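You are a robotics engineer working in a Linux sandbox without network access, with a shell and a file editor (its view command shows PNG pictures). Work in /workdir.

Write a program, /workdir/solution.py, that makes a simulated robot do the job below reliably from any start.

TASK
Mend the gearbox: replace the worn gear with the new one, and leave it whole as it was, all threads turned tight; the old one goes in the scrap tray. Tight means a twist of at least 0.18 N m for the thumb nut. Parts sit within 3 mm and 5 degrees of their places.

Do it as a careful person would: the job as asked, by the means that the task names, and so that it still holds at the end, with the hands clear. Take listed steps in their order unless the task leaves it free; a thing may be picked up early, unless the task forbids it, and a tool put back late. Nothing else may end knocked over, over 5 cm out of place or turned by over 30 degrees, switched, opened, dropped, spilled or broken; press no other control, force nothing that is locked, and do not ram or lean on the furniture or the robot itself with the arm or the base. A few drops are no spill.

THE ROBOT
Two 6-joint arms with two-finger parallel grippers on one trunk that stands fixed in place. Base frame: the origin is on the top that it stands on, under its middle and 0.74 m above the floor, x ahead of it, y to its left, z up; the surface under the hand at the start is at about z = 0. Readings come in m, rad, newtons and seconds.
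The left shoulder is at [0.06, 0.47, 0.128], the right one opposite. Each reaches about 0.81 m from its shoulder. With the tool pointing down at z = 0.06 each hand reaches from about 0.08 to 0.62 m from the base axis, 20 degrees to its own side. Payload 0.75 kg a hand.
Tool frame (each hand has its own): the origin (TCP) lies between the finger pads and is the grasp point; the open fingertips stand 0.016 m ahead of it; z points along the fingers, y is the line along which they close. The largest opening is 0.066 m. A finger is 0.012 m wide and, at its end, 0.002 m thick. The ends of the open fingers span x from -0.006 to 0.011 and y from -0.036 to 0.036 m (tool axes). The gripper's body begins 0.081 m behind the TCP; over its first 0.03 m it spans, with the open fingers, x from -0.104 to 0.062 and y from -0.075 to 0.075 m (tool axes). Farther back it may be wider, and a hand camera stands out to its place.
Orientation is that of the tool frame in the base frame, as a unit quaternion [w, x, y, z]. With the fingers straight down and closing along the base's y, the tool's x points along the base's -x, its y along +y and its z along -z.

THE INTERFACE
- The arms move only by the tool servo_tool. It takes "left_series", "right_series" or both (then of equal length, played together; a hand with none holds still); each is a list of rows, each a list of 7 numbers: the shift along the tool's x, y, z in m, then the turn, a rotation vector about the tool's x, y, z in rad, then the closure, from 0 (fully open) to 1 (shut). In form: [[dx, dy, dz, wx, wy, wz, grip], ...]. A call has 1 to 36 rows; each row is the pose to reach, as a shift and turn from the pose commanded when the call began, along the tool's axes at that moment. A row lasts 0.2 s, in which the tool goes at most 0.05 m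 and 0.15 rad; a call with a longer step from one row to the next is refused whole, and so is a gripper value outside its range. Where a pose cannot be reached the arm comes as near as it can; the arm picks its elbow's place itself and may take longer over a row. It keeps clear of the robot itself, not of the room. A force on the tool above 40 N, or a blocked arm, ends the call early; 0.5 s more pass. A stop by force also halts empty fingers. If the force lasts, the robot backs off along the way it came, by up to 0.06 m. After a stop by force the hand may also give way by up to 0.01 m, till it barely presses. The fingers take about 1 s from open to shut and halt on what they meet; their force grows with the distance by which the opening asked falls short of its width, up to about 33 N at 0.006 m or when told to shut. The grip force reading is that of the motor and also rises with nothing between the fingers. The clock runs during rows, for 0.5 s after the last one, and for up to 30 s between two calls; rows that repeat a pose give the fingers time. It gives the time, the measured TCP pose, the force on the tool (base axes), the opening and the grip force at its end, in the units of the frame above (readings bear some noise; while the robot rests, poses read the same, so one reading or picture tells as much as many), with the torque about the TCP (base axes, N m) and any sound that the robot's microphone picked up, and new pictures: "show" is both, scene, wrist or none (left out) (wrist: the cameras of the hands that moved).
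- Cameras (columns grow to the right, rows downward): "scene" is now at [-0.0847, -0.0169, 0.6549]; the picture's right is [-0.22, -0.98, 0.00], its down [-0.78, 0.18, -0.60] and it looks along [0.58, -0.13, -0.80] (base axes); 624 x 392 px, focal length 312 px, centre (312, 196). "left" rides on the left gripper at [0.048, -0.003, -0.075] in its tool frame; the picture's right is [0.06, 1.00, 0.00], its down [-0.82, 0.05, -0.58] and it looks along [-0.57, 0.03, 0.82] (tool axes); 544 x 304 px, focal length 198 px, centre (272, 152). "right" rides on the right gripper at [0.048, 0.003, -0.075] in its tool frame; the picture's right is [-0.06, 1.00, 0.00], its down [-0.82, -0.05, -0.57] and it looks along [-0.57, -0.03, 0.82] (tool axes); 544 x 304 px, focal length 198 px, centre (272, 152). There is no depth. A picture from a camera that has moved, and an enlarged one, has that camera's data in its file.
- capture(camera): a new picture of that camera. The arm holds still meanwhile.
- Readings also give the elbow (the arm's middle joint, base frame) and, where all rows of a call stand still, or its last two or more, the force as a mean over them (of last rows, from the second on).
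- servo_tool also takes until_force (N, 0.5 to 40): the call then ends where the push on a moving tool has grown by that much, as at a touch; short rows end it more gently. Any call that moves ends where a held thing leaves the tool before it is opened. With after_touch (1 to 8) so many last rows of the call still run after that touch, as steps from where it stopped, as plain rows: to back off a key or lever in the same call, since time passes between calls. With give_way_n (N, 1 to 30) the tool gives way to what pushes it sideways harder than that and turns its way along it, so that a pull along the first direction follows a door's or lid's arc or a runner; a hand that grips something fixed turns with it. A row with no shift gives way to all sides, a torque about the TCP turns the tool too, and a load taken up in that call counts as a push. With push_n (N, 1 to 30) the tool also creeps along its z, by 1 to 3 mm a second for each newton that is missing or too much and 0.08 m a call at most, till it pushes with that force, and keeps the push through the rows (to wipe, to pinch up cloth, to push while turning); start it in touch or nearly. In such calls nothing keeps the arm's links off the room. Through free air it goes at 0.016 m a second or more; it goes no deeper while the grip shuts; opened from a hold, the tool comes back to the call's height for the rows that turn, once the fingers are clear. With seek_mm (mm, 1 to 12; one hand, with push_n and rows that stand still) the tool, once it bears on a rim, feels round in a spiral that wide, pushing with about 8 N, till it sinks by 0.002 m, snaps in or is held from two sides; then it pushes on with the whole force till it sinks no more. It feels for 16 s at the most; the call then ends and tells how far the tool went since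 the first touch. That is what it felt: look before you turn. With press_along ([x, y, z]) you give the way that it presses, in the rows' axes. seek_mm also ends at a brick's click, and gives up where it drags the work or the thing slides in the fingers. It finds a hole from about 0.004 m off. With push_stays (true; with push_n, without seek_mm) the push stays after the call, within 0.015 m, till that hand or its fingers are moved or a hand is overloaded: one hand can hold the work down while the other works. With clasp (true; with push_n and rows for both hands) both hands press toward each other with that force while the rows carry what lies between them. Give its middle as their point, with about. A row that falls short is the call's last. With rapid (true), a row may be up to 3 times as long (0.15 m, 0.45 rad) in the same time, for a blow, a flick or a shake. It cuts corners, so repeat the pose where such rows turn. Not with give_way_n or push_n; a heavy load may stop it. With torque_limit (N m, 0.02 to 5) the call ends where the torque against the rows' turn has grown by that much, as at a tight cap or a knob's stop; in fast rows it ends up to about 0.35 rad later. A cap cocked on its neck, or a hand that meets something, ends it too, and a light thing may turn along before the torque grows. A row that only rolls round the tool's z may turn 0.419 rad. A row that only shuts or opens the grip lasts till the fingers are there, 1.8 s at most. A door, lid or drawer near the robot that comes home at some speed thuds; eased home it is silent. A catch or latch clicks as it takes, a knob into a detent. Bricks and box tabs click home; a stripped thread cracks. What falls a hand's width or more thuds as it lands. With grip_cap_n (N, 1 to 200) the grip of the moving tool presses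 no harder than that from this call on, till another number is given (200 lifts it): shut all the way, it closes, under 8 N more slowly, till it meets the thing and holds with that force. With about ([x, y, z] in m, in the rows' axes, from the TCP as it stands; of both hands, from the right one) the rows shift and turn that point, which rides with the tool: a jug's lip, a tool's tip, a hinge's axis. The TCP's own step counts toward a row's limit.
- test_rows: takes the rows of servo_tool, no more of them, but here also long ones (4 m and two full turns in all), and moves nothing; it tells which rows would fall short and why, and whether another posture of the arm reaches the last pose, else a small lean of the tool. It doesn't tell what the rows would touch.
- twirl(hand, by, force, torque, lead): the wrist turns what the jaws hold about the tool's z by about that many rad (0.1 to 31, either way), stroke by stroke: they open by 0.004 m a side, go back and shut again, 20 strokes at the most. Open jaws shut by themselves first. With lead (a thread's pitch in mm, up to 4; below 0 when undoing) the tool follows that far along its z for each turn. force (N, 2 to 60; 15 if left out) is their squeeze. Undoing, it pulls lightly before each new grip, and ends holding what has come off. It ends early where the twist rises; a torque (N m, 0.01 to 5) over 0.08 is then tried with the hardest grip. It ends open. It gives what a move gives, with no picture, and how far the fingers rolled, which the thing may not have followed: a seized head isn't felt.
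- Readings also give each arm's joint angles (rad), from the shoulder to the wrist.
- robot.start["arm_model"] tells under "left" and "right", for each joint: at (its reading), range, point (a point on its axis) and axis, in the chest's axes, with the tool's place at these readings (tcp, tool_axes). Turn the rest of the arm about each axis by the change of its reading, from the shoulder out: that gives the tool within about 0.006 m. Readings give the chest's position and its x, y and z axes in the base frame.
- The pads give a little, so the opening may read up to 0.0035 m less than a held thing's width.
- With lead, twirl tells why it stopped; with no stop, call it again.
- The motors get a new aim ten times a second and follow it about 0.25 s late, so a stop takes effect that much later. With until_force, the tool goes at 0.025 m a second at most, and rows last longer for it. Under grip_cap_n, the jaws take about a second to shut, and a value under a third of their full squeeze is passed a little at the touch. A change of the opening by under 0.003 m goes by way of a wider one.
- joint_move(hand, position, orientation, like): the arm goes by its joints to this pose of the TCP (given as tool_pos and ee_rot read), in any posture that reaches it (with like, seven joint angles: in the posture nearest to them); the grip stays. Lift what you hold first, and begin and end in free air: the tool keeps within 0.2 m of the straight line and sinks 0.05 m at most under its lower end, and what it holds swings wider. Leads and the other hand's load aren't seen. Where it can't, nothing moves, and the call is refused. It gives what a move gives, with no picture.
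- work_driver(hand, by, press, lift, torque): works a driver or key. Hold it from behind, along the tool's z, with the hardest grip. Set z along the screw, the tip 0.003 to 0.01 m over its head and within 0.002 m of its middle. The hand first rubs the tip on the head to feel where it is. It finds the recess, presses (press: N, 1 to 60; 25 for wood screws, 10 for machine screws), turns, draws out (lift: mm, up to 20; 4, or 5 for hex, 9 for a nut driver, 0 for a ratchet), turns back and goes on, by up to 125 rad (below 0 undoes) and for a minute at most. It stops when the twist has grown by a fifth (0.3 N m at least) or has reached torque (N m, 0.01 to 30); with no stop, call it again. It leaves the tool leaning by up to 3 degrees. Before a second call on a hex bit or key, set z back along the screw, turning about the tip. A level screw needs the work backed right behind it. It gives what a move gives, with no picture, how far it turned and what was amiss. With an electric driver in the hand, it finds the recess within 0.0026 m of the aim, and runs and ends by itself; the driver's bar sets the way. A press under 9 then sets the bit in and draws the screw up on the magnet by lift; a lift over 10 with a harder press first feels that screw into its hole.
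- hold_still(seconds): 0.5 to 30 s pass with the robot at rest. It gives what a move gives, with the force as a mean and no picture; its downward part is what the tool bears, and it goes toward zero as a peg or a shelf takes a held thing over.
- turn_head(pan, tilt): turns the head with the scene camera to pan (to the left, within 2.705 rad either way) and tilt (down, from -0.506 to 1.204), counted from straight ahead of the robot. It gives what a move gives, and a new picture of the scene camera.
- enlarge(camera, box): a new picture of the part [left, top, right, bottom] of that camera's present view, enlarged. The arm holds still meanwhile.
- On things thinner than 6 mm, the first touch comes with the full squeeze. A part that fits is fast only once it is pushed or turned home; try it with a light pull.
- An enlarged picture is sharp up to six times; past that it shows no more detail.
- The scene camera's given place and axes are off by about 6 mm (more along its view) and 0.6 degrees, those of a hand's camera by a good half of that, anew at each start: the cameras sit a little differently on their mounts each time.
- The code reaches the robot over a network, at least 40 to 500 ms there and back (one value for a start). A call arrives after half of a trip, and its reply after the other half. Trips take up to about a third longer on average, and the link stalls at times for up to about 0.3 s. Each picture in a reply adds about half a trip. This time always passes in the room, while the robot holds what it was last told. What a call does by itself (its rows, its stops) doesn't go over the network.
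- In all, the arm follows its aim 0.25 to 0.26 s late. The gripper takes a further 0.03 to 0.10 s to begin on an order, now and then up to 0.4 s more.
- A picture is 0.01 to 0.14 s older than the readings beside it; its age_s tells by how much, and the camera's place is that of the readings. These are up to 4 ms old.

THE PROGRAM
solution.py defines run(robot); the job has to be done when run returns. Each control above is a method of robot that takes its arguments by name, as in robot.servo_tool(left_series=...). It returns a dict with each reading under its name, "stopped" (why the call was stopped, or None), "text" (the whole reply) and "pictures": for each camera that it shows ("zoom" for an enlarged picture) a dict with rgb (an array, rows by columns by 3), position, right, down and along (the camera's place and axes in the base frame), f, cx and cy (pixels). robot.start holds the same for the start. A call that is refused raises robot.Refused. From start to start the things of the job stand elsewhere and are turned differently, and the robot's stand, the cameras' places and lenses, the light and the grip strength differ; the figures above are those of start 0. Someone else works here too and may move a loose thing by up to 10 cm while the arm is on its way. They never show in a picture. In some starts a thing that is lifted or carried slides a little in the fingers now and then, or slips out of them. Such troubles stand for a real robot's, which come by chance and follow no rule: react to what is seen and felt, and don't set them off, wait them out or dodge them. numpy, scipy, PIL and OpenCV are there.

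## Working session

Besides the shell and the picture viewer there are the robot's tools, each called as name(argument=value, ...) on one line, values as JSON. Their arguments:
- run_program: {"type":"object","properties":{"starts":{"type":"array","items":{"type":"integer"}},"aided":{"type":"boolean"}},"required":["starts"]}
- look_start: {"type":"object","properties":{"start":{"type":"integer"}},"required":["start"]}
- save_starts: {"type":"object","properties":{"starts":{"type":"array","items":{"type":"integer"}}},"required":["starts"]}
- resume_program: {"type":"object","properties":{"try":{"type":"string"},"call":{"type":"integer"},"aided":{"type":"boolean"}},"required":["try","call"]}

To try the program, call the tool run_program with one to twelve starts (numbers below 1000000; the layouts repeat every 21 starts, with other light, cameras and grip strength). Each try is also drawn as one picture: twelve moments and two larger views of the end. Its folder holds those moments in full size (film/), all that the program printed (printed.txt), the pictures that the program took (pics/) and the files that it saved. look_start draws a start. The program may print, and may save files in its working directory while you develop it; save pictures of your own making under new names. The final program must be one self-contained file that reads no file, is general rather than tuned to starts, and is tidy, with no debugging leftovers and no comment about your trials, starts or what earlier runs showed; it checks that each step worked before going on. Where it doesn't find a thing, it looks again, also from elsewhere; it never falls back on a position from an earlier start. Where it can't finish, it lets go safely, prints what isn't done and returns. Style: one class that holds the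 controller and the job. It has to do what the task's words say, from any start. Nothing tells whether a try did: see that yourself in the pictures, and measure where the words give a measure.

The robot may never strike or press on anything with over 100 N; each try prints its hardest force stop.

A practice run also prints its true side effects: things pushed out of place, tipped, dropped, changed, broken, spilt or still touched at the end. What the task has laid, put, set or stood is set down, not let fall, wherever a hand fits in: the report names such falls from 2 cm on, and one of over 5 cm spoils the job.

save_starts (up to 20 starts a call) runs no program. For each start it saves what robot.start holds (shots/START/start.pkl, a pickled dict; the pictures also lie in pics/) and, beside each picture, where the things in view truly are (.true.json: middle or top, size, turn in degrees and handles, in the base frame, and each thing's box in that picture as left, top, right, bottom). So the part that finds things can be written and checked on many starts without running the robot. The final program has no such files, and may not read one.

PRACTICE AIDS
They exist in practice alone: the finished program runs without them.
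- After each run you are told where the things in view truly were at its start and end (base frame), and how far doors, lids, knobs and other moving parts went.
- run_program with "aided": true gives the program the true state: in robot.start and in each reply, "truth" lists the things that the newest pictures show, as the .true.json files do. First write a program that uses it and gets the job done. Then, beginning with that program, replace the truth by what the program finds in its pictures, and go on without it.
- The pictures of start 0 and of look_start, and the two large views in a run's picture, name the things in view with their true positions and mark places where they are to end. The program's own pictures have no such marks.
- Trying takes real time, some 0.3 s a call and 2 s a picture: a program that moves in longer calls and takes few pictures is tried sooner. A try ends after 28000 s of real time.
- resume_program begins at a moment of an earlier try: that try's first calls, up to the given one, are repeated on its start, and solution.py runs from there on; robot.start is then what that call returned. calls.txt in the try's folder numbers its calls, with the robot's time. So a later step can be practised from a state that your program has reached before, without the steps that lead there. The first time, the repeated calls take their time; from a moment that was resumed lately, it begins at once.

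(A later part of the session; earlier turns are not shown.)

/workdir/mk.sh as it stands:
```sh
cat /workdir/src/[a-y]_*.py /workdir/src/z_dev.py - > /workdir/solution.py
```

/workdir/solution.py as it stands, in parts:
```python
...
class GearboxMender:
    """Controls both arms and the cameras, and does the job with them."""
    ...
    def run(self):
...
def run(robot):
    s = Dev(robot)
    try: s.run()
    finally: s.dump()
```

```bash
cd /workdir && cat src/z_dev.py; cat tools/ed.py tools/lg.sh tools/sf.py; cat tools/cs.py
```

```text
# ======================================================================== development only
import pickle, time, os
np.set_printoptions(precision=2, suppress=True, linewidth=200)


TN = {'thumb nut': 'thumb nut', 'cover': 'gear cover', 'double gear': 'blue double gear', 'worn gear': 'worn gear', 'new gear': 'gear', 'tray': 'scrap tray', 'housing': 'drive housing'}
LOG = open('log.txt', 'w', buffering=1)
def log(*a): print(*a, file=LOG)


class Spy:
    def __init__(s, robot):
        s.r, s.start, s.n, s.truth, s.Refused = robot, robot.start, 0, {}, robot.Refused
        s.see(robot.start)

    def see(s, r):
        for t in r.get('truth') or []:
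            if 'centre' in t: s.truth[t['name']] = t

    def __getattr__(s, k):
        def f(**a):
            if s.__dict__.get('open_last') and k == 'servo_tool':
                for rows in (a.get('left_series'), a.get('right_series')):
                    for row in (rows or [])[-s.open_last:]: row[6] = 0.0
                s.open_last = 0
            r = getattr(s.r, k)(**a); s.n += 1; s.see(r)
            if r.get('stopped'): log(f'   #{s.n} STOP', r['stopped'][:150])
            snd = [l for l in r.get('text', '').split('\n') if 'sound' in l or 'heard' in l]
            if snd: log(f'   #{s.n}', snd)
            return r
        return f


class Dev(GearboxMender):
    def __init__(s, robot, state=None):
        s.fits = []; s.tag = ''
        if state: s.robot = Spy(robot); s.restore(state)
        else: super().__init__(Spy(robot))

    def say(s, *a): log(f'#{s.robot.n} t{s.reading["time_s"]:.0f}', *a)

    def match(s, view, edges, hulls, guess, spread, hidden=()):
        pose, share = super().match(view, edges, hulls, guess, spread, hidden)
        if s.__dict__.get('quiet'): return pose, share
        c = edges[:, :3].mean(0); d = inv(guess) @ pose
        s.say('   fit', s.tag, (apply(d, c) - c) * 1e3, np.degrees(offset(d, np.eye(4))[3:]), round(float(share), 2))
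        s.fits.append(dict(n=s.robot.n, tag=s.tag, view={k: (v.astype(np.uint8) if k == 'rgb' else v) for k, v in view.items() if k != 'tone'}, edges=edges, hulls=hulls, guess=guess, spread=spread, hidden=hidden, pose=pose, share=share, fitted=dict(s.fitted)))
        s.tag = ''
        return pose, share

    def match_shape(s, view, name, *a, **k):
        s.tag = name + (' held' if any(h[0] == name for h in s.held.values()) else ''); return super().match_shape(view, name, *a, **k)

    def match_housing(s, *a, **k):
        s.tag = 'housing'; return super().match_housing(*a, **k)

    def settle(s, hand, goal, point=(0, 0, 0), *a, **k):
        n = s.robot.n; super().settle(hand, goal, point, *a, **k); p = s.tool(hand)
        s.say('   settle', s.robot.n - n, (apply(p, point) - apply(goal, point)) * 1e3, np.degrees(offset(p, goal)[3:]))

    def roll(s, to, *a, **k):
        super().roll(to, *a, **k); r = s.reading
        if s.arms['left']['closure'] > .9: s.say('   roll', round(to, 2), round(s.q['left'][5], 3), 'gap', s.gap('left'), 'F', r['left_ft_force'], 'T', r['left_torque'], 'at', apply(inv(s.place['housing']), s.tool('left')[:3, 3]) * 1e3)

    def see_grasp(s, hand):
        r = super().see_grasp(hand); g = s.held[hand][1]
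        s.say('   grasp', s.held[hand][0], g[:3, 3] * 1e3, 'axis', np.degrees(g[:2, 2]), 'gap', s.gap(hand), r); return r

    def best_grasp(s, hand, name):
        g = super().best_grasp(hand, name); t = s.place[name] @ g
        s.say('   best_grasp', hand, name, 'part tilt', round(np.degrees(tilt(s.place[name]))), 'rel', round(np.degrees(tilt(g @ FLIP))), 'tool tilt', round(np.degrees(tilt(t @ FLIP))), 'roll', round(np.degrees(yaw(inv(s.facing(hand, t[:3, 3])) @ t)))); return g

    def seek(s, name):
        lost = name in s.lost
        super().seek(name)
        if lost: s.say('SOUGHT', name, s.place[name][:3, 3] * 1e3, 'tilt', round(np.degrees(tilt(s.place[name]))), 'fitted', s.fitted.get(name)); s.tell(TN.get(name))

    def travel(s, hand, goal):
        todo = s.__dict__.get('inject', {})
        key = (s.__dict__.get('step'), s.held[hand][0] if hand in s.held else None)
        if key in todo:
            n, share, turn = todo[key]
            if n: todo[key] = (n - 1, share, turn)
            else:
                del todo[key]
                room, corners = s.route(hand, s.q[hand], s.joints_for(hand, goal))
                path = [q for a, b in zip(corners, corners[1:]) for q in s.swing(hand, a, b)]
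                P = np.array([s.tool(hand, q)[:3, 3] for q in [s.q[hand]] + path]); L = np.cumsum(norm(np.diff(P, axis=0), axis=1))
                k = int(np.searchsorted(L, share * L[-1] if share > 0 else -share)) + 1
                if norm(turn):
                    s.play(hand, path[:k]); s.slide(hand, shifted(s.tool(hand) @ frame(turn=turn), 0.02 * UP))
                else:
                    s.robot.open_last = 3; s.play(hand, path[:min(k + 1, 28)])
                s.say('INJECT drop', key, s.carried(hand)[:3, 3] * 1e3)
                s.jaws(hand, 0.066); s.note(s.robot.hold_still(seconds=1))
                raise RuntimeError('injected drop')
        super().travel(hand, goal)

    def report(s, name):
        d = inv(s.seat(name)) @ s.tool('left') @ s.held['left'][1]; r = s.reading
        s.say('   at', name, d[:3, 3] * 1e3, np.degrees(offset(d, np.eye(4))[3:]), 'F', r['left_ft_force'], 'T', r['left_torque'])

    def tell(s, *names):
        for n in names:
            t = s.robot.truth.get(n)
            if t: log('      truth', n, t['centre'], t['yaw'], t['tilt'])

    def dump(s, name='fits'):
        pickle.dump(s.fits, open('fits.pkl', 'wb'))

    def keep(s, name):
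        pickle.dump({k: v for k, v in s.__dict__.items() if k not in ('robot', 'fits', 'troubles')}, open(f'state_{name}.pkl', 'wb'))

    def restore(s, f):
        s.__dict__.update(pickle.load(open(f, 'rb'))); s.note(s.robot.start)

    def route(s, hand, a, b):
        r = super().route(hand, a, b); s.say('   route', hand, round(r[0] * 1e3), 'top', round(max(s.tool(hand, q)[2, 3] for q in r[1]) * 1e3), 'to', s.tool(hand, b)[:3, 3] * 1e3); return r

    def identify(s, camera, name, spot, table, leans):
        s.quiet = True; r = super().identify(camera, name, spot, table, leans); s.quiet = False
        s.say('   identify', camera, name, spot * 1e3, r[0][:3, 3] * 1e3, round(np.degrees(yaw(r[0]))), 'tilt', round(np.degrees(tilt(r[0]))), round(float(r[1]), 2)); return r

    def tray_pose(s, hand, *a):
        r = super().tray_pose(hand, *a); s.say('   tray_pose', hand, round(r[0] * 1e3), r[1] is not None and round(np.degrees(tilt(r[1] @ FLIP)))); return r

    def play(s, hand, path, touch=False, **o):
        path = list(path); q0 = s.q[hand].copy(); l0 = s.arms[hand]['lag'].copy(); p0 = s.tool(hand)[:3, 3]
        r = super().play(hand, path, touch, **o)
        if s.__dict__.get('joints'):
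            s.say('      want', ((path[-1] - q0) * 1e3).round(1), 'got', ((s.q[hand] - q0) * 1e3).round(1), 'lag', (s.arms[hand]['lag'] * 1e3).round(1), 'miss', (apply(inv(s.facing(hand, p0)), s.tool(hand)[:3, 3]) - apply(inv(s.facing(hand, p0)), s.tool(hand, path[-1])[:3, 3])) * 1e3)
        return r

    def lower(s, h):
        n = s.held['left'][0]; d = inv(s.seat(n)) @ s.tool('left') @ s.held['left'][1]; s.say('   before', n, apply(d, (0, 0, .043 if n == 'cover' else 0)) * 1e3)
        r = super().lower(h); s.report(s.held['left'][0]); return r

    def see_fitted(s, name, view):
        d = super().see_fitted(name, view); s.say('   seen', name, d[:3, 3] * 1e3, np.degrees(offset(d, np.eye(4))[3:])); return d

    def holds(s, hand):
        return s.arms[hand]['closure'] == 1 and super().holds(hand)

    def mosaic(s, camera, k, cols, rows):
        size = np.array(s.lenses[camera]['tone'].shape[::-1]); out = []
        for i in cols:
            for j in rows:
                box = (np.array([[i, j], [i + 1, j + 1]]) * size / k).round().astype(int)
                p = s.robot.enlarge(camera=camera, box=box.ravel().tolist())['pictures']['zoom']
                out.append((cv2.imencode('.jpg', p['rgb'], [cv2.IMWRITE_JPEG_QUALITY, 96])[1], p['f'], p['cx'], p['cy']))
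        return out

    def find(s, name, table, camera='scene', falls=()):
        if s.__dict__.get('record') and name in s.lost:
            st = {k: v for k, v in s.__dict__.items() if k not in ('robot', 'fits', 'troubles', 'reading', 'lenses')}
            tiles = s.mosaic(camera, 3, range(3), range(3)) if camera != 'scene' else []
            view = {k: table[k] for k in ('f', 'centre', 'pose', 'fingers')}; view['rgb'] = table['rgb'].astype(np.uint8)
            pickle.dump(dict(name=name, camera=camera, near=None, view=view, tiles=tiles, state=st, truth=dict(s.robot.truth), reading={k: v for k, v in s.reading.items() if k != 'pictures'}), open(f'case_{s.robot.n:04d}.pkl', 'wb'))
        r = super().find(name, table, camera, falls)
        if name in s.lost:
            s.say('   FIND', camera, name, r); s.tell(TN.get(name))
            t = s.robot.truth.get(TN.get(name))
            if t and t['centre'][2] < -0.1: s.patience = 0; raise RuntimeError('on the floor')
        return r

    def redo(s, name, dist):
        s.seek(name); s.fetch('left', name, -0.5)
        if dist and s.see_grasp('left') and tilt(FLIP @ s.held['left'][1]) < .3 and s.arms['left']['width'] == PARTS[name]['width']:
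            s.travel('left', s.over_seat(0.085 - PARTS[name]['seat'][2])); s.inject = {('redo', name): (0, -dist.pop(), (0, 0, 0))}
        s.park('left')
        if dist or name in s.lost or tilt(s.place[name]) > .3: raise RuntimeError('again')

    def recover(s):
        s.say('RECOVER'); s.step = 'recover'
        try: super().recover()
        except Exception as e:
            s.say('TROUBLE in recover', repr(e)); raise

    def attempt(s, step, *a):
        def logged(*a):
            s.say('STEP', step.__name__, *a); s.step = step.__name__
            try: return step(*a)
            except Exception as e:
                s.say('TROUBLE', repr(e)); raise
            finally:
                s.tell('drive housing', 'thumb nut', 'gear cover', 'blue double gear', 'worn gear', 'gear', 'paper cup')
        r = super().attempt(logged, *a); s.keep(step.__name__ + ''.join(map(str, a[:1])).replace(' ', '')); return r
import re
H,B,C,S,J,Z=('/workdir/src/'+f for f in ('a_head.py','b_arm.py','c_eye.py','d_survey.py','e_job.py','z_dev.py'))
def sub(f,a,b):
    s=open(f).read(); assert s.count(a)==1,(f,a,s.count(a)); open(f,'w').write(s.replace(a,b))
def method(f,name,text):
    """replaces a method (with its decorator kept) by text"""
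    s=open(f).read(); m=list(re.finditer(r'^    def '+name+r'\(.*?(?=^    def |^    @|^    # ---|\Z)',s,re.S|re.M)); assert len(m)==1,(name,len(m))
    tail=s[m[0].end():]; open(f,'w').write(s[:m[0].start()]+(text.strip('\n')+'\n\n' if text.strip() else '')+tail)
for d in "$@"; do echo "== $d"; grep -E "STEP|TROUBLE|INJECT|SOUGHT|STOP|heard|tray_pose| at [ndct]" runs/$d/log.txt | grep -v " roll " | sed -e 's/; the commanded pose is now the measured one//' -e 's/ F \[.*//' | cut -c1-130; done
exec(open('/workdir/tools/off.py').read())
# usage: sf.py cols scale run:call[:k] ...
ims=[];C={}
for a in sys.argv[3:]:
    run,n,*k=a.split(':'); F=C.setdefault(run,None) or getfits(run); C[run]=F
    ims.append(show([f for f in F if f['n']==int(n)][int(k[0]) if k else -1],float(sys.argv[2])))
sheet(ims,int(sys.argv[1]))
"""offline harness for the recorded cases of lost parts"""
exec(open('/workdir/tools/off.py').read())
Fake.Refused=KeyError
TN = {'thumb nut': 'thumb nut', 'cover': 'gear cover', 'double gear': 'blue double gear', 'worn gear': 'worn gear', 'new gear': 'gear'}
class Off(GearboxMender):
    def __init__(s,f):
        c=s.case=pickle.load(open(f,'rb')); s.__dict__.update(c['state']); s.random=np.random.default_rng(0); s.reading=c.get('reading',{})
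        s.hulls={name: [faces(points) for points in shape["solids"]] for name, shape in SHAPES.items()}
        v=dict(c['view']); v['rgb']=v['rgb'].astype(np.float32); v['tone']=np.log(v['rgb'].mean(2)+12); s.view=v
        h,w=v['tone'].shape; k=s.k=3 if c['camera']!='scene' else 6
        s.big=cv2.resize(v['rgb'],None,fx=k,fy=k,interpolation=cv2.INTER_CUBIC)
        for jpg,f,cx,cy in c['tiles']:
            im=cv2.imdecode(jpg,1).astype(np.float32); z=v['f']*k/f
            M=np.array([[z,0,k*v['centre'][0]-z*cx+.5*z-.5],[0,z,k*v['centre'][1]-z*cy+.5*z-.5]])
            m=cv2.warpAffine(np.ones(im.shape[:2],np.float32),M,(w*k,h*k),flags=cv2.INTER_NEAREST)>0
            s.big[m]=cv2.warpAffine(im,M,(w*k,h*k),flags=cv2.INTER_LINEAR,borderMode=cv2.BORDER_REPLICATE)[m]
        s.name=c['name']; T=c['truth']; s.true=T.get(TN[s.name]); h=T['drive housing']
        s.d=(apply(s.place['housing'],(-0.0415,0,0))-(*h['centre'][:2],0))*(1,1,0)
        s.tc=np.array(s.true['centre'])+s.d if s.true else None
    def look(s,camera,points=None):
        lens=s.view; size=np.array(lens['tone'].shape[::-1])
        if points is None: return lens
        pixels=np.clip(project(lens,points),0,size); half=size/2*np.clip((np.ptp(pixels,axis=0)/size).max(),1/6,1)
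        middle=np.clip((pixels.min(0)+pixels.max(0))/2,half,size-half); z=size[0]/2/half[0]; o=middle-half; a=z/s.k
        src=s.big if a>.8 else cv2.GaussianBlur(s.big,(0,0),.4/a)
        rgb=cv2.warpAffine(src,np.array([[a,0,-o[0]*z+.5*a-.5],[0,a,-o[1]*z+.5*a-.5]]),tuple(size),flags=cv2.INTER_LINEAR,borderMode=cv2.BORDER_REPLICATE)
        return dict(rgb=rgb,f=lens['f']*z,centre=(lens['centre']-o)*z,pose=lens['pose'],fingers=lens['fingers'],tone=np.log(np.maximum(rgb.mean(2),0)+12))
def cases(run='030'):
    out=[];last=None
    for f in sorted(glob.glob(f'/workdir/runs/{run}_*/case_*.pkl')):
        c=pickle.load(open(f,'rb')); t=c['truth'].get(TN[c['name']]); key=(f.split('/')[3],c['name'],c['camera'],tuple(np.round(t['centre'],2)) if t else None)
        if key not in [o[1] for o in out]: out.append((f,key))
    return [o[0] for o in out]
def tag(f): return f.split('/')[3][9:]+':'+f[-8:-4]
def label(im,t):
    im=np.ascontiguousarray(im); cv2.putText(im,t,(4,14),0,.45,(0,255,0),1,cv2.LINE_AA); return im
def gam(rgb): return np.clip(255*(np.maximum(np.asarray(rgb,float),0)/255.*1.3)**0.7,0,255).astype(np.uint8)
```

```bash
cd /workdir && cat > final.sh <<'EOF'
cd /workdir
python3 - <<'PY'
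import glob
parts=[open(f).read().strip('\n') for f in sorted(glob.glob('src/[a-y]_*.py'))]
open('solution.py','w').write('\n\n'.join(parts)+'\n\n\ndef run(robot):\n    GearboxMender(robot).run()\n')
PY
EOF
sh final.sh && python3 -c "import solution; print('ok')" && wc solution.py && awk 'length>125 {print FILENAME": "FNR": "length}' solution.py; cp -r src /tmp/src_v6
python3 - <<'EOF'
import ast,re
src=open('/workdir/solution.py').read(); t=ast.parse(src)
names=[n.name for n in ast.walk(t) if isinstance(n,ast.FunctionDef)]+[x.id for n in t.body if isinstance(n,ast.Assign) for tg in n.targets for x in ast.walk(tg) if isinstance(x,ast.Name)]
for n in names:
    if len(re.findall(r'\b'+n+r'\b',src))<2: print('unused',n)
EOF
```

```text
ok
 1641 10192 88410 solution.py
solution.py: 773: 129
solution.py: 780: 131
solution.py: 835: 126
solution.py: 1101: 127
solution.py: 1102: 127
solution.py: 1233: 126
solution.py: 1281: 126
solution.py: 1487: 128
unused __init__
```

run_program(starts=[1005,1013,1009,1027])

```text
start 1005: the program ran to its end; ended at 658 s after 445 calls; force stops 0; side effects: none; picture: runs/034_start1005/film.png
truly, at the start (base frame, m): gear middle [0.45, 0.109, 0.013], turned 11.0 degrees; gear cover middle [0.354, 0.085, 0.035], turned 135.0 degrees; thumb nut middle [0.354, 0.085, 0.066], turned 135.0 degrees; scrap tray top [0.498, -0.127, 0.004], turned 167.0 degrees; paper cup middle [0.244, -0.004, 0.056], turned 120.0 degrees; drive housing middle [0.383, 0.055, 0.036], turned 135.0 degrees; scrap tray middle [0.498, -0.127, 0.014], turned 167.0 degrees; leaflet middle [0.189, -0.262, 0.133], turned 147.0 degrees
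truly, at the end (base frame, m): brass pinion middle [0.378, 0.061, 0.039], turned 135.0 degrees; gear middle [0.329, 0.109, 0.031], turned 21.0 degrees; blue double gear middle [0.353, 0.085, 0.036], turned 134.0 degrees; gear cover middle [0.354, 0.085, 0.035], turned 135.0 degrees; thumb nut middle [0.353, 0.085, 0.066], turned 73.0 degrees; worn gear middle [0.496, -0.126, 0.017], turned 58.0 degrees; scrap tray top [0.498, -0.127, 0.004], turned 167.0 degrees; leaflet middle [0.189, -0.262, 0.133], turned 147.0 degrees; drive housing middle [0.383, 0.056, 0.036], turned 135.0 degrees
Trying again, as the new gear has left the fingers.
Trying again, as the left arm was stopped on its way.
The gearbox is mended and tight, and the worn gear lies in the scrap tray.

start 1013: the program ran to its end; ended at 618 s after 400 calls; force stops 0; side effects: none; picture: runs/034_start1013/film.png
truly, at the start (base frame, m): gear middle [0.26, 0.136, 0.018], turned -54.0 degrees; gear cover middle [0.389, 0.049, 0.035], turned 135.0 degrees; thumb nut middle [0.389, 0.049, 0.066], turned 135.0 degrees; scrap tray top [0.634, -0.072, 0.004], turned 152.0 degrees; paper cup middle [0.279, -0.039, 0.056], turned 120.0 degrees; drive housing middle [0.418, 0.02, 0.036], turned 135.0 degrees; leaflet middle [0.171, -0.228, 0.133], turned 133.0 degrees; scrap tray middle [0.634, -0.072, 0.014], turned 152.0 degrees
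truly, at the end (base frame, m): brass pinion middle [0.413, 0.026, 0.039], turned 135.0 degrees; gear middle [0.365, 0.074, 0.031], turned -45.0 degrees; blue double gear middle [0.389, 0.05, 0.036], turned 135.0 degrees; gear cover middle [0.389, 0.05, 0.035], turned 135.0 degrees; thumb nut middle [0.389, 0.05, 0.066], turned 79.0 degrees; worn gear middle [0.62, -0.07, 0.017], turned 49.0 degrees; scrap tray top [0.636, -0.071, 0.004], turned 151.0 degrees; leaflet middle [0.171, -0.228, 0.133], turned 133.0 degrees
Trying again, as the cover is not where it was.
The gearbox is mended and tight, and the worn gear lies in the scrap tray.

start 1009: the program ran to its end; ended at 854 s after 560 calls; force stops 0; side effects: none; picture: runs/034_start1009/film.png
truly, at the start (base frame, m): gear middle [0.449, 0.08, 0.013], turned -31.0 degrees; gear cover middle [0.389, -0.021, 0.035], turned 135.0 degrees; thumb nut middle [0.389, -0.021, 0.066], turned 135.0 degrees; scrap tray top [0.545, -0.232, 0.004], turned 124.0 degrees; paper cup middle [0.279, -0.11, 0.056], turned 120.0 degrees; leaflet middle [0.227, -0.351, 0.133], turned 134.0 degrees; drive housing middle [0.418, -0.051, 0.036], turned 135.0 degrees; scrap tray middle [0.545, -0.232, 0.014], turned 124.0 degrees
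truly, at the end (base frame, m): gear middle [0.363, 0.016, 0.031], turned -41.0 degrees; gear cover middle [0.386, -0.009, 0.035], turned 133.0 degrees; thumb nut middle [0.386, -0.009, 0.066], turned 62.0 degrees; worn gear middle [0.542, -0.23, 0.017], turned 49.0 degrees; scrap tray top [0.544, -0.233, 0.004], turned 124.0 degrees; leaflet middle [0.227, -0.351, 0.133], turned 134.0 degrees; scrap tray middle [0.544, -0.233, 0.014], turned 124.0 degrees; paper cup middle [0.279, -0.11, 0.056], turned 120.0 degrees
Trying again, as the gearbox is out of reach.
Trying again, as the new gear is not where it was.
Trying again, as the new gear has to be gripped anew.
The gearbox is mended and tight, and the worn gear lies in the scrap tray.

start 1027: the simulator could not run this start; take another
```

View /workdir/runs/034_start1005/film.png

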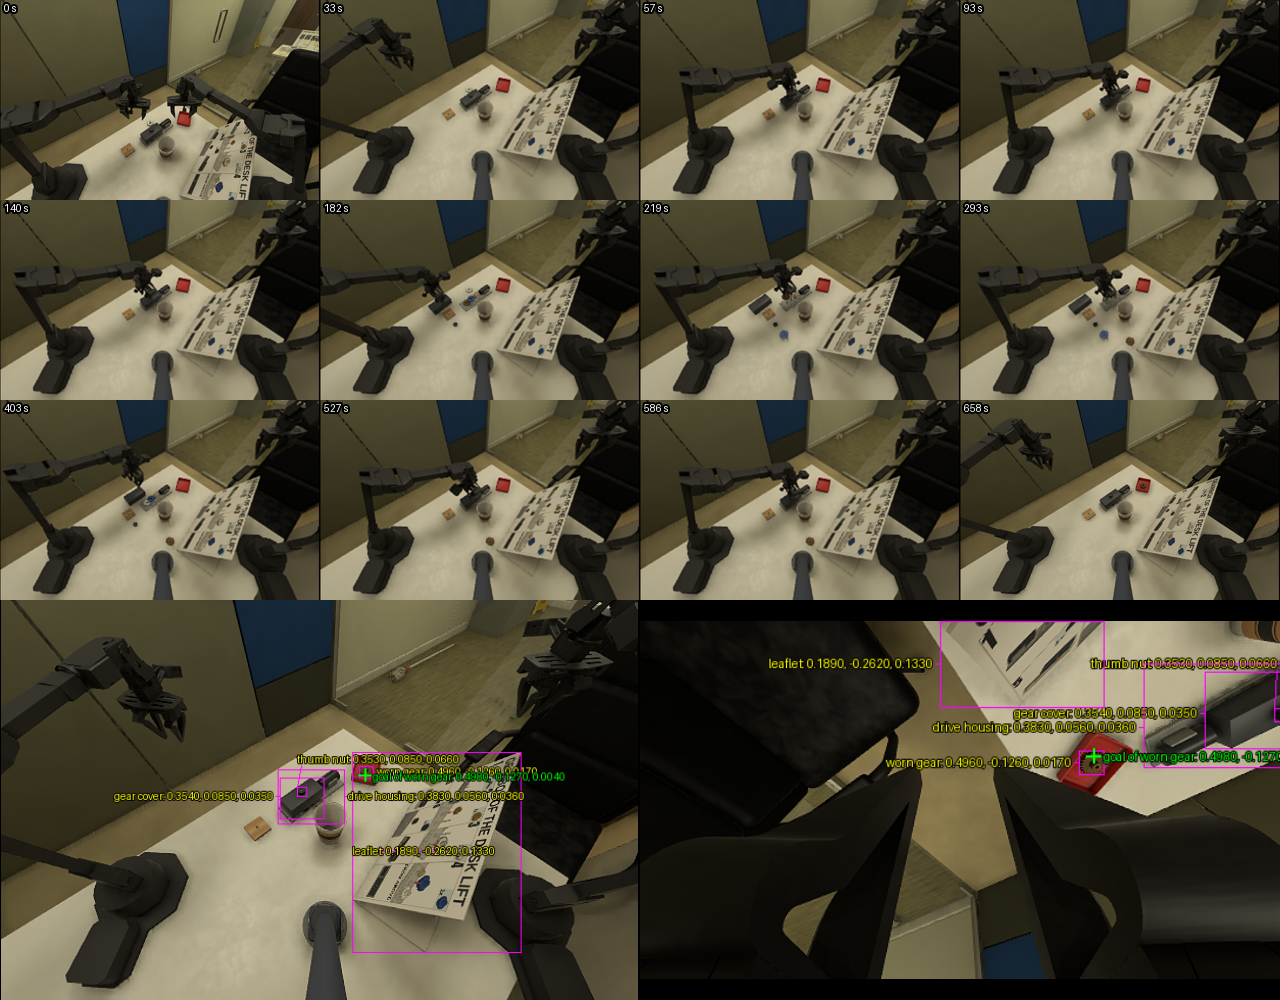

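```bash
cd /workdir; ls runs/034_start1005; head -5 runs/034_start1005/calls.txt | cut -c1-300; grep -n -i "stop" runs/034_start1005/calls.txt | cut -c1-300 | head -20
```

```text
calls.txt
film
film.png
pics
printed.txt
solution.py
1 0.8 s servo_tool
2 4.4 s servo_tool
3 6.2 s servo_tool
4 10.5 s servo_tool
5 11.3 s servo_tool
```

run_program(starts=[25,46,67,28,49,70,37,58,79,41,62,83])

```text
start 25: the simulator could not run this start; take another

start 46: the simulator could not run this start; take another

start 67: the program ran to its end; ended at 61 s after 18 calls; force stops 0; side effects: none; picture: runs/035_start67/film.png
truly, at the start (base frame, m): gear middle [0.341, 0.113, 0.02], turned -165.0 degrees; gear cover middle [0.424, -0.057, 0.035], turned 135.0 degrees; thumb nut middle [0.424, -0.057, 0.066], turned 135.0 degrees; scrap tray top [0.593, -0.263, 0.004], turned 159.0 degrees; paper cup middle [0.315, -0.145, 0.056], turned 120.0 degrees; leaflet middle [0.262, -0.38, 0.133], turned 138.0 degrees; drive housing middle [0.454, -0.086, 0.036], turned 135.0 degrees; scrap tray middle [0.593, -0.263, 0.014], turned 159.0 degrees
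truly, at the end (base frame, m): gear middle [0.341, 0.113, 0.02], turned -165.0 degrees; gear cover middle [0.424, -0.057, 0.035], turned 135.0 degrees; thumb nut middle [0.424, -0.057, 0.066], turned 135.0 degrees; scrap tray top [0.593, -0.263, 0.004], turned 159.0 degrees; leaflet middle [0.262, -0.38, 0.133], turned 138.0 degrees; paper cup middle [0.315, -0.145, 0.056], turned 120.0 degrees; scrap tray middle [0.593, -0.263, 0.014], turned 159.0 degrees
Trying again, as the gearbox is out of reach.
Trying again, as the gearbox is out of reach.
Trying again, as the gearbox is out of reach.
Trying again, as the gearbox is out of reach.
Trying again, as the gearbox is out of reach.
Trying again, as the gearbox is out of reach.
Trying again, as the gearbox is out of reach.
Trying again, as the gearbox is out of reach.
Stopped, as the gearbox is out of reach. Not done: undoing the thumb nut, taking out the thumb nut, taking out the cover, taking out the double gear, taking out the worn gear, putting in the new gear, putting in the double gear, putting in the cover, putting in the thumb nut, tightening the thumb nut, putting the gearbox back, scrapping the worn gear.

start 28: the program ran to its end; ended at 666 s after 454 calls; force stops 0; side effects: none; picture: runs/035_start28/film.png
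truly, at the start (base frame, m): gear middle [0.203, 0.096, 0.013], turned 57.0 degrees; gear cover middle [0.389, -0.021, 0.035], turned 135.0 degrees; thumb nut middle [0.389, -0.021, 0.066], turned 135.0 degrees; scrap tray top [0.452, -0.248, 0.004], turned 147.0 degrees; paper cup middle [0.279, -0.11, 0.056], turned 120.0 degrees; leaflet middle [0.162, -0.226, 0.133], turned 135.0 degrees; scrap tray middle [0.452, -0.248, 0.014], turned 147.0 degrees; drive housing middle [0.418, -0.051, 0.036], turned 135.0 degrees
truly, at the end (base frame, m): brass pinion middle [0.409, -0.035, 0.039], turned 133.0 degrees; gear cover middle [0.386, -0.01, 0.035], turned 133.0 degrees; thumb nut middle [0.386, -0.011, 0.066], turned 57.0 degrees; worn gear middle [0.451, -0.242, 0.017], turned 55.0 degrees; scrap tray top [0.453, -0.247, 0.004], turned 147.0 degrees; scrap tray middle [0.453, -0.247, 0.014], turned 147.0 degrees; leaflet middle [0.162, -0.226, 0.133], turned 135.0 degrees; paper cup middle [0.279, -0.11, 0.056], turned 120.0 degrees
The gearbox is mended and tight, and the worn gear lies in the scrap tray.

start 49: the program ran to its end; ended at 1260 s after 429 calls; force stops 4, the hardest at 56 N; side effects: none; picture: runs/035_start49/film.png
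truly, at the start (base frame, m): gear middle [0.203, 0.096, 0.013], turned 57.0 degrees; gear cover middle [0.389, -0.021, 0.035], turned 135.0 degrees; thumb nut middle [0.389, -0.021, 0.066], turned 135.0 degrees; scrap tray top [0.452, -0.247, 0.004], turned 148.0 degrees; scrap tray middle [0.452, -0.247, 0.014], turned 148.0 degrees; paper cup middle [0.279, -0.11, 0.056], turned 120.0 degrees; drive housing middle [0.418, -0.051, 0.036], turned 135.0 degrees; leaflet middle [0.168, -0.224, 0.133], turned 137.0 degrees
truly, at the end (base frame, m): gear cover middle [0.377, 0.004, 0.035], turned 133.0 degrees; thumb nut middle [0.159, 0.25, 0.008], turned -20.0 degrees; worn gear middle [0.132, 0.004, 0.013], turned 111.0 degrees; scrap tray top [0.452, -0.247, 0.004], turned 148.0 degrees; scrap tray middle [0.452, -0.247, 0.014], turned 148.0 degrees; leaflet middle [0.168, -0.224, 0.133], turned 137.0 degrees; paper cup middle [0.279, -0.11, 0.056], turned 120.0 degrees
Trying again, as the gearbox is out of reach.
Trying again, as the left arm was stopped on its way.
Trying again, as the left hand has met something.
Trying again, as the thumb nut is not where it was.
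Trying again, as the left hand has met something.
Trying again, as the left hand has met something.
Trying again, as the left hand has met something.
Stopped, as the thumb nut is not where it was. Not done: putting in the thumb nut, tightening the thumb nut, putting the gearbox back, scrapping the worn gear.

start 70: the program ran to its end; ended at 735 s after 469 calls; force stops 0; side effects: none; picture: runs/035_start70/film.png
truly, at the start (base frame, m): gear middle [0.203, 0.096, 0.013], turned 57.0 degrees; gear cover middle [0.389, -0.021, 0.035], turned 135.0 degrees; thumb nut middle [0.389, -0.021, 0.066], turned 135.0 degrees; scrap tray top [0.452, -0.248, 0.004], turned 147.0 degrees; paper cup middle [0.279, -0.11, 0.056], turned 120.0 degrees; leaflet middle [0.162, -0.226, 0.133], turned 135.0 degrees; drive housing middle [0.418, -0.051, 0.036], turned 135.0 degrees; scrap tray middle [0.452, -0.248, 0.014], turned 147.0 degrees
truly, at the end (base frame, m): gear cover middle [0.386, -0.011, 0.035], turned 134.0 degrees; thumb nut middle [0.385, -0.011, 0.066], turned 77.0 degrees; worn gear middle [0.454, -0.24, 0.017], turned 60.0 degrees; scrap tray top [0.454, -0.246, 0.004], turned 147.0 degrees; scrap tray middle [0.454, -0.246, 0.014], turned 147.0 degrees; leaflet middle [0.162, -0.226, 0.133], turned 135.0 degrees; paper cup middle [0.279, -0.11, 0.056], turned 120.0 degrees
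The gearbox is mended and tight, and the worn gear lies in the scrap tray.

start 37: the simulator could not run this start; take another

start 58: the simulator could not run this start; take another

start 79: the simulator could not run this start; take another

start 41: the simulator could not run this start; take another

start 62: the simulator could not run this start; take another

start 83: the program ran to its end; ended at 656 s after 374 calls; force stops 0; side effects: none; picture: runs/035_start83/film.png
truly, at the start (base frame, m): gear middle [0.233, 0.217, 0.021], turned -73.0 degrees; gear cover middle [0.318, 0.049, 0.035], turned 135.0 degrees; thumb nut middle [0.318, 0.049, 0.066], turned 135.0 degrees; scrap tray top [0.551, -0.083, 0.004], turned 136.0 degrees; paper cup middle [0.209, -0.039, 0.056], turned 120.0 degrees; drive housing middle [0.348, 0.02, 0.036], turned 135.0 degrees; leaflet middle [0.157, -0.258, 0.133], turned 132.0 degrees; scrap tray middle [0.551, -0.083, 0.014], turned 136.0 degrees
truly, at the end (base frame, m): gear cover middle [0.318, 0.05, 0.035], turned 135.0 degrees; thumb nut middle [0.318, 0.05, 0.066], turned 56.0 degrees; worn gear middle [0.55, -0.085, 0.017], turned 131.0 degrees; scrap tray top [0.553, -0.084, 0.004], turned 136.0 degrees; leaflet middle [0.157, -0.258, 0.133], turned 132.0 degrees
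The gearbox is mended and tight, and the worn gear lies in the scrap tray.
```

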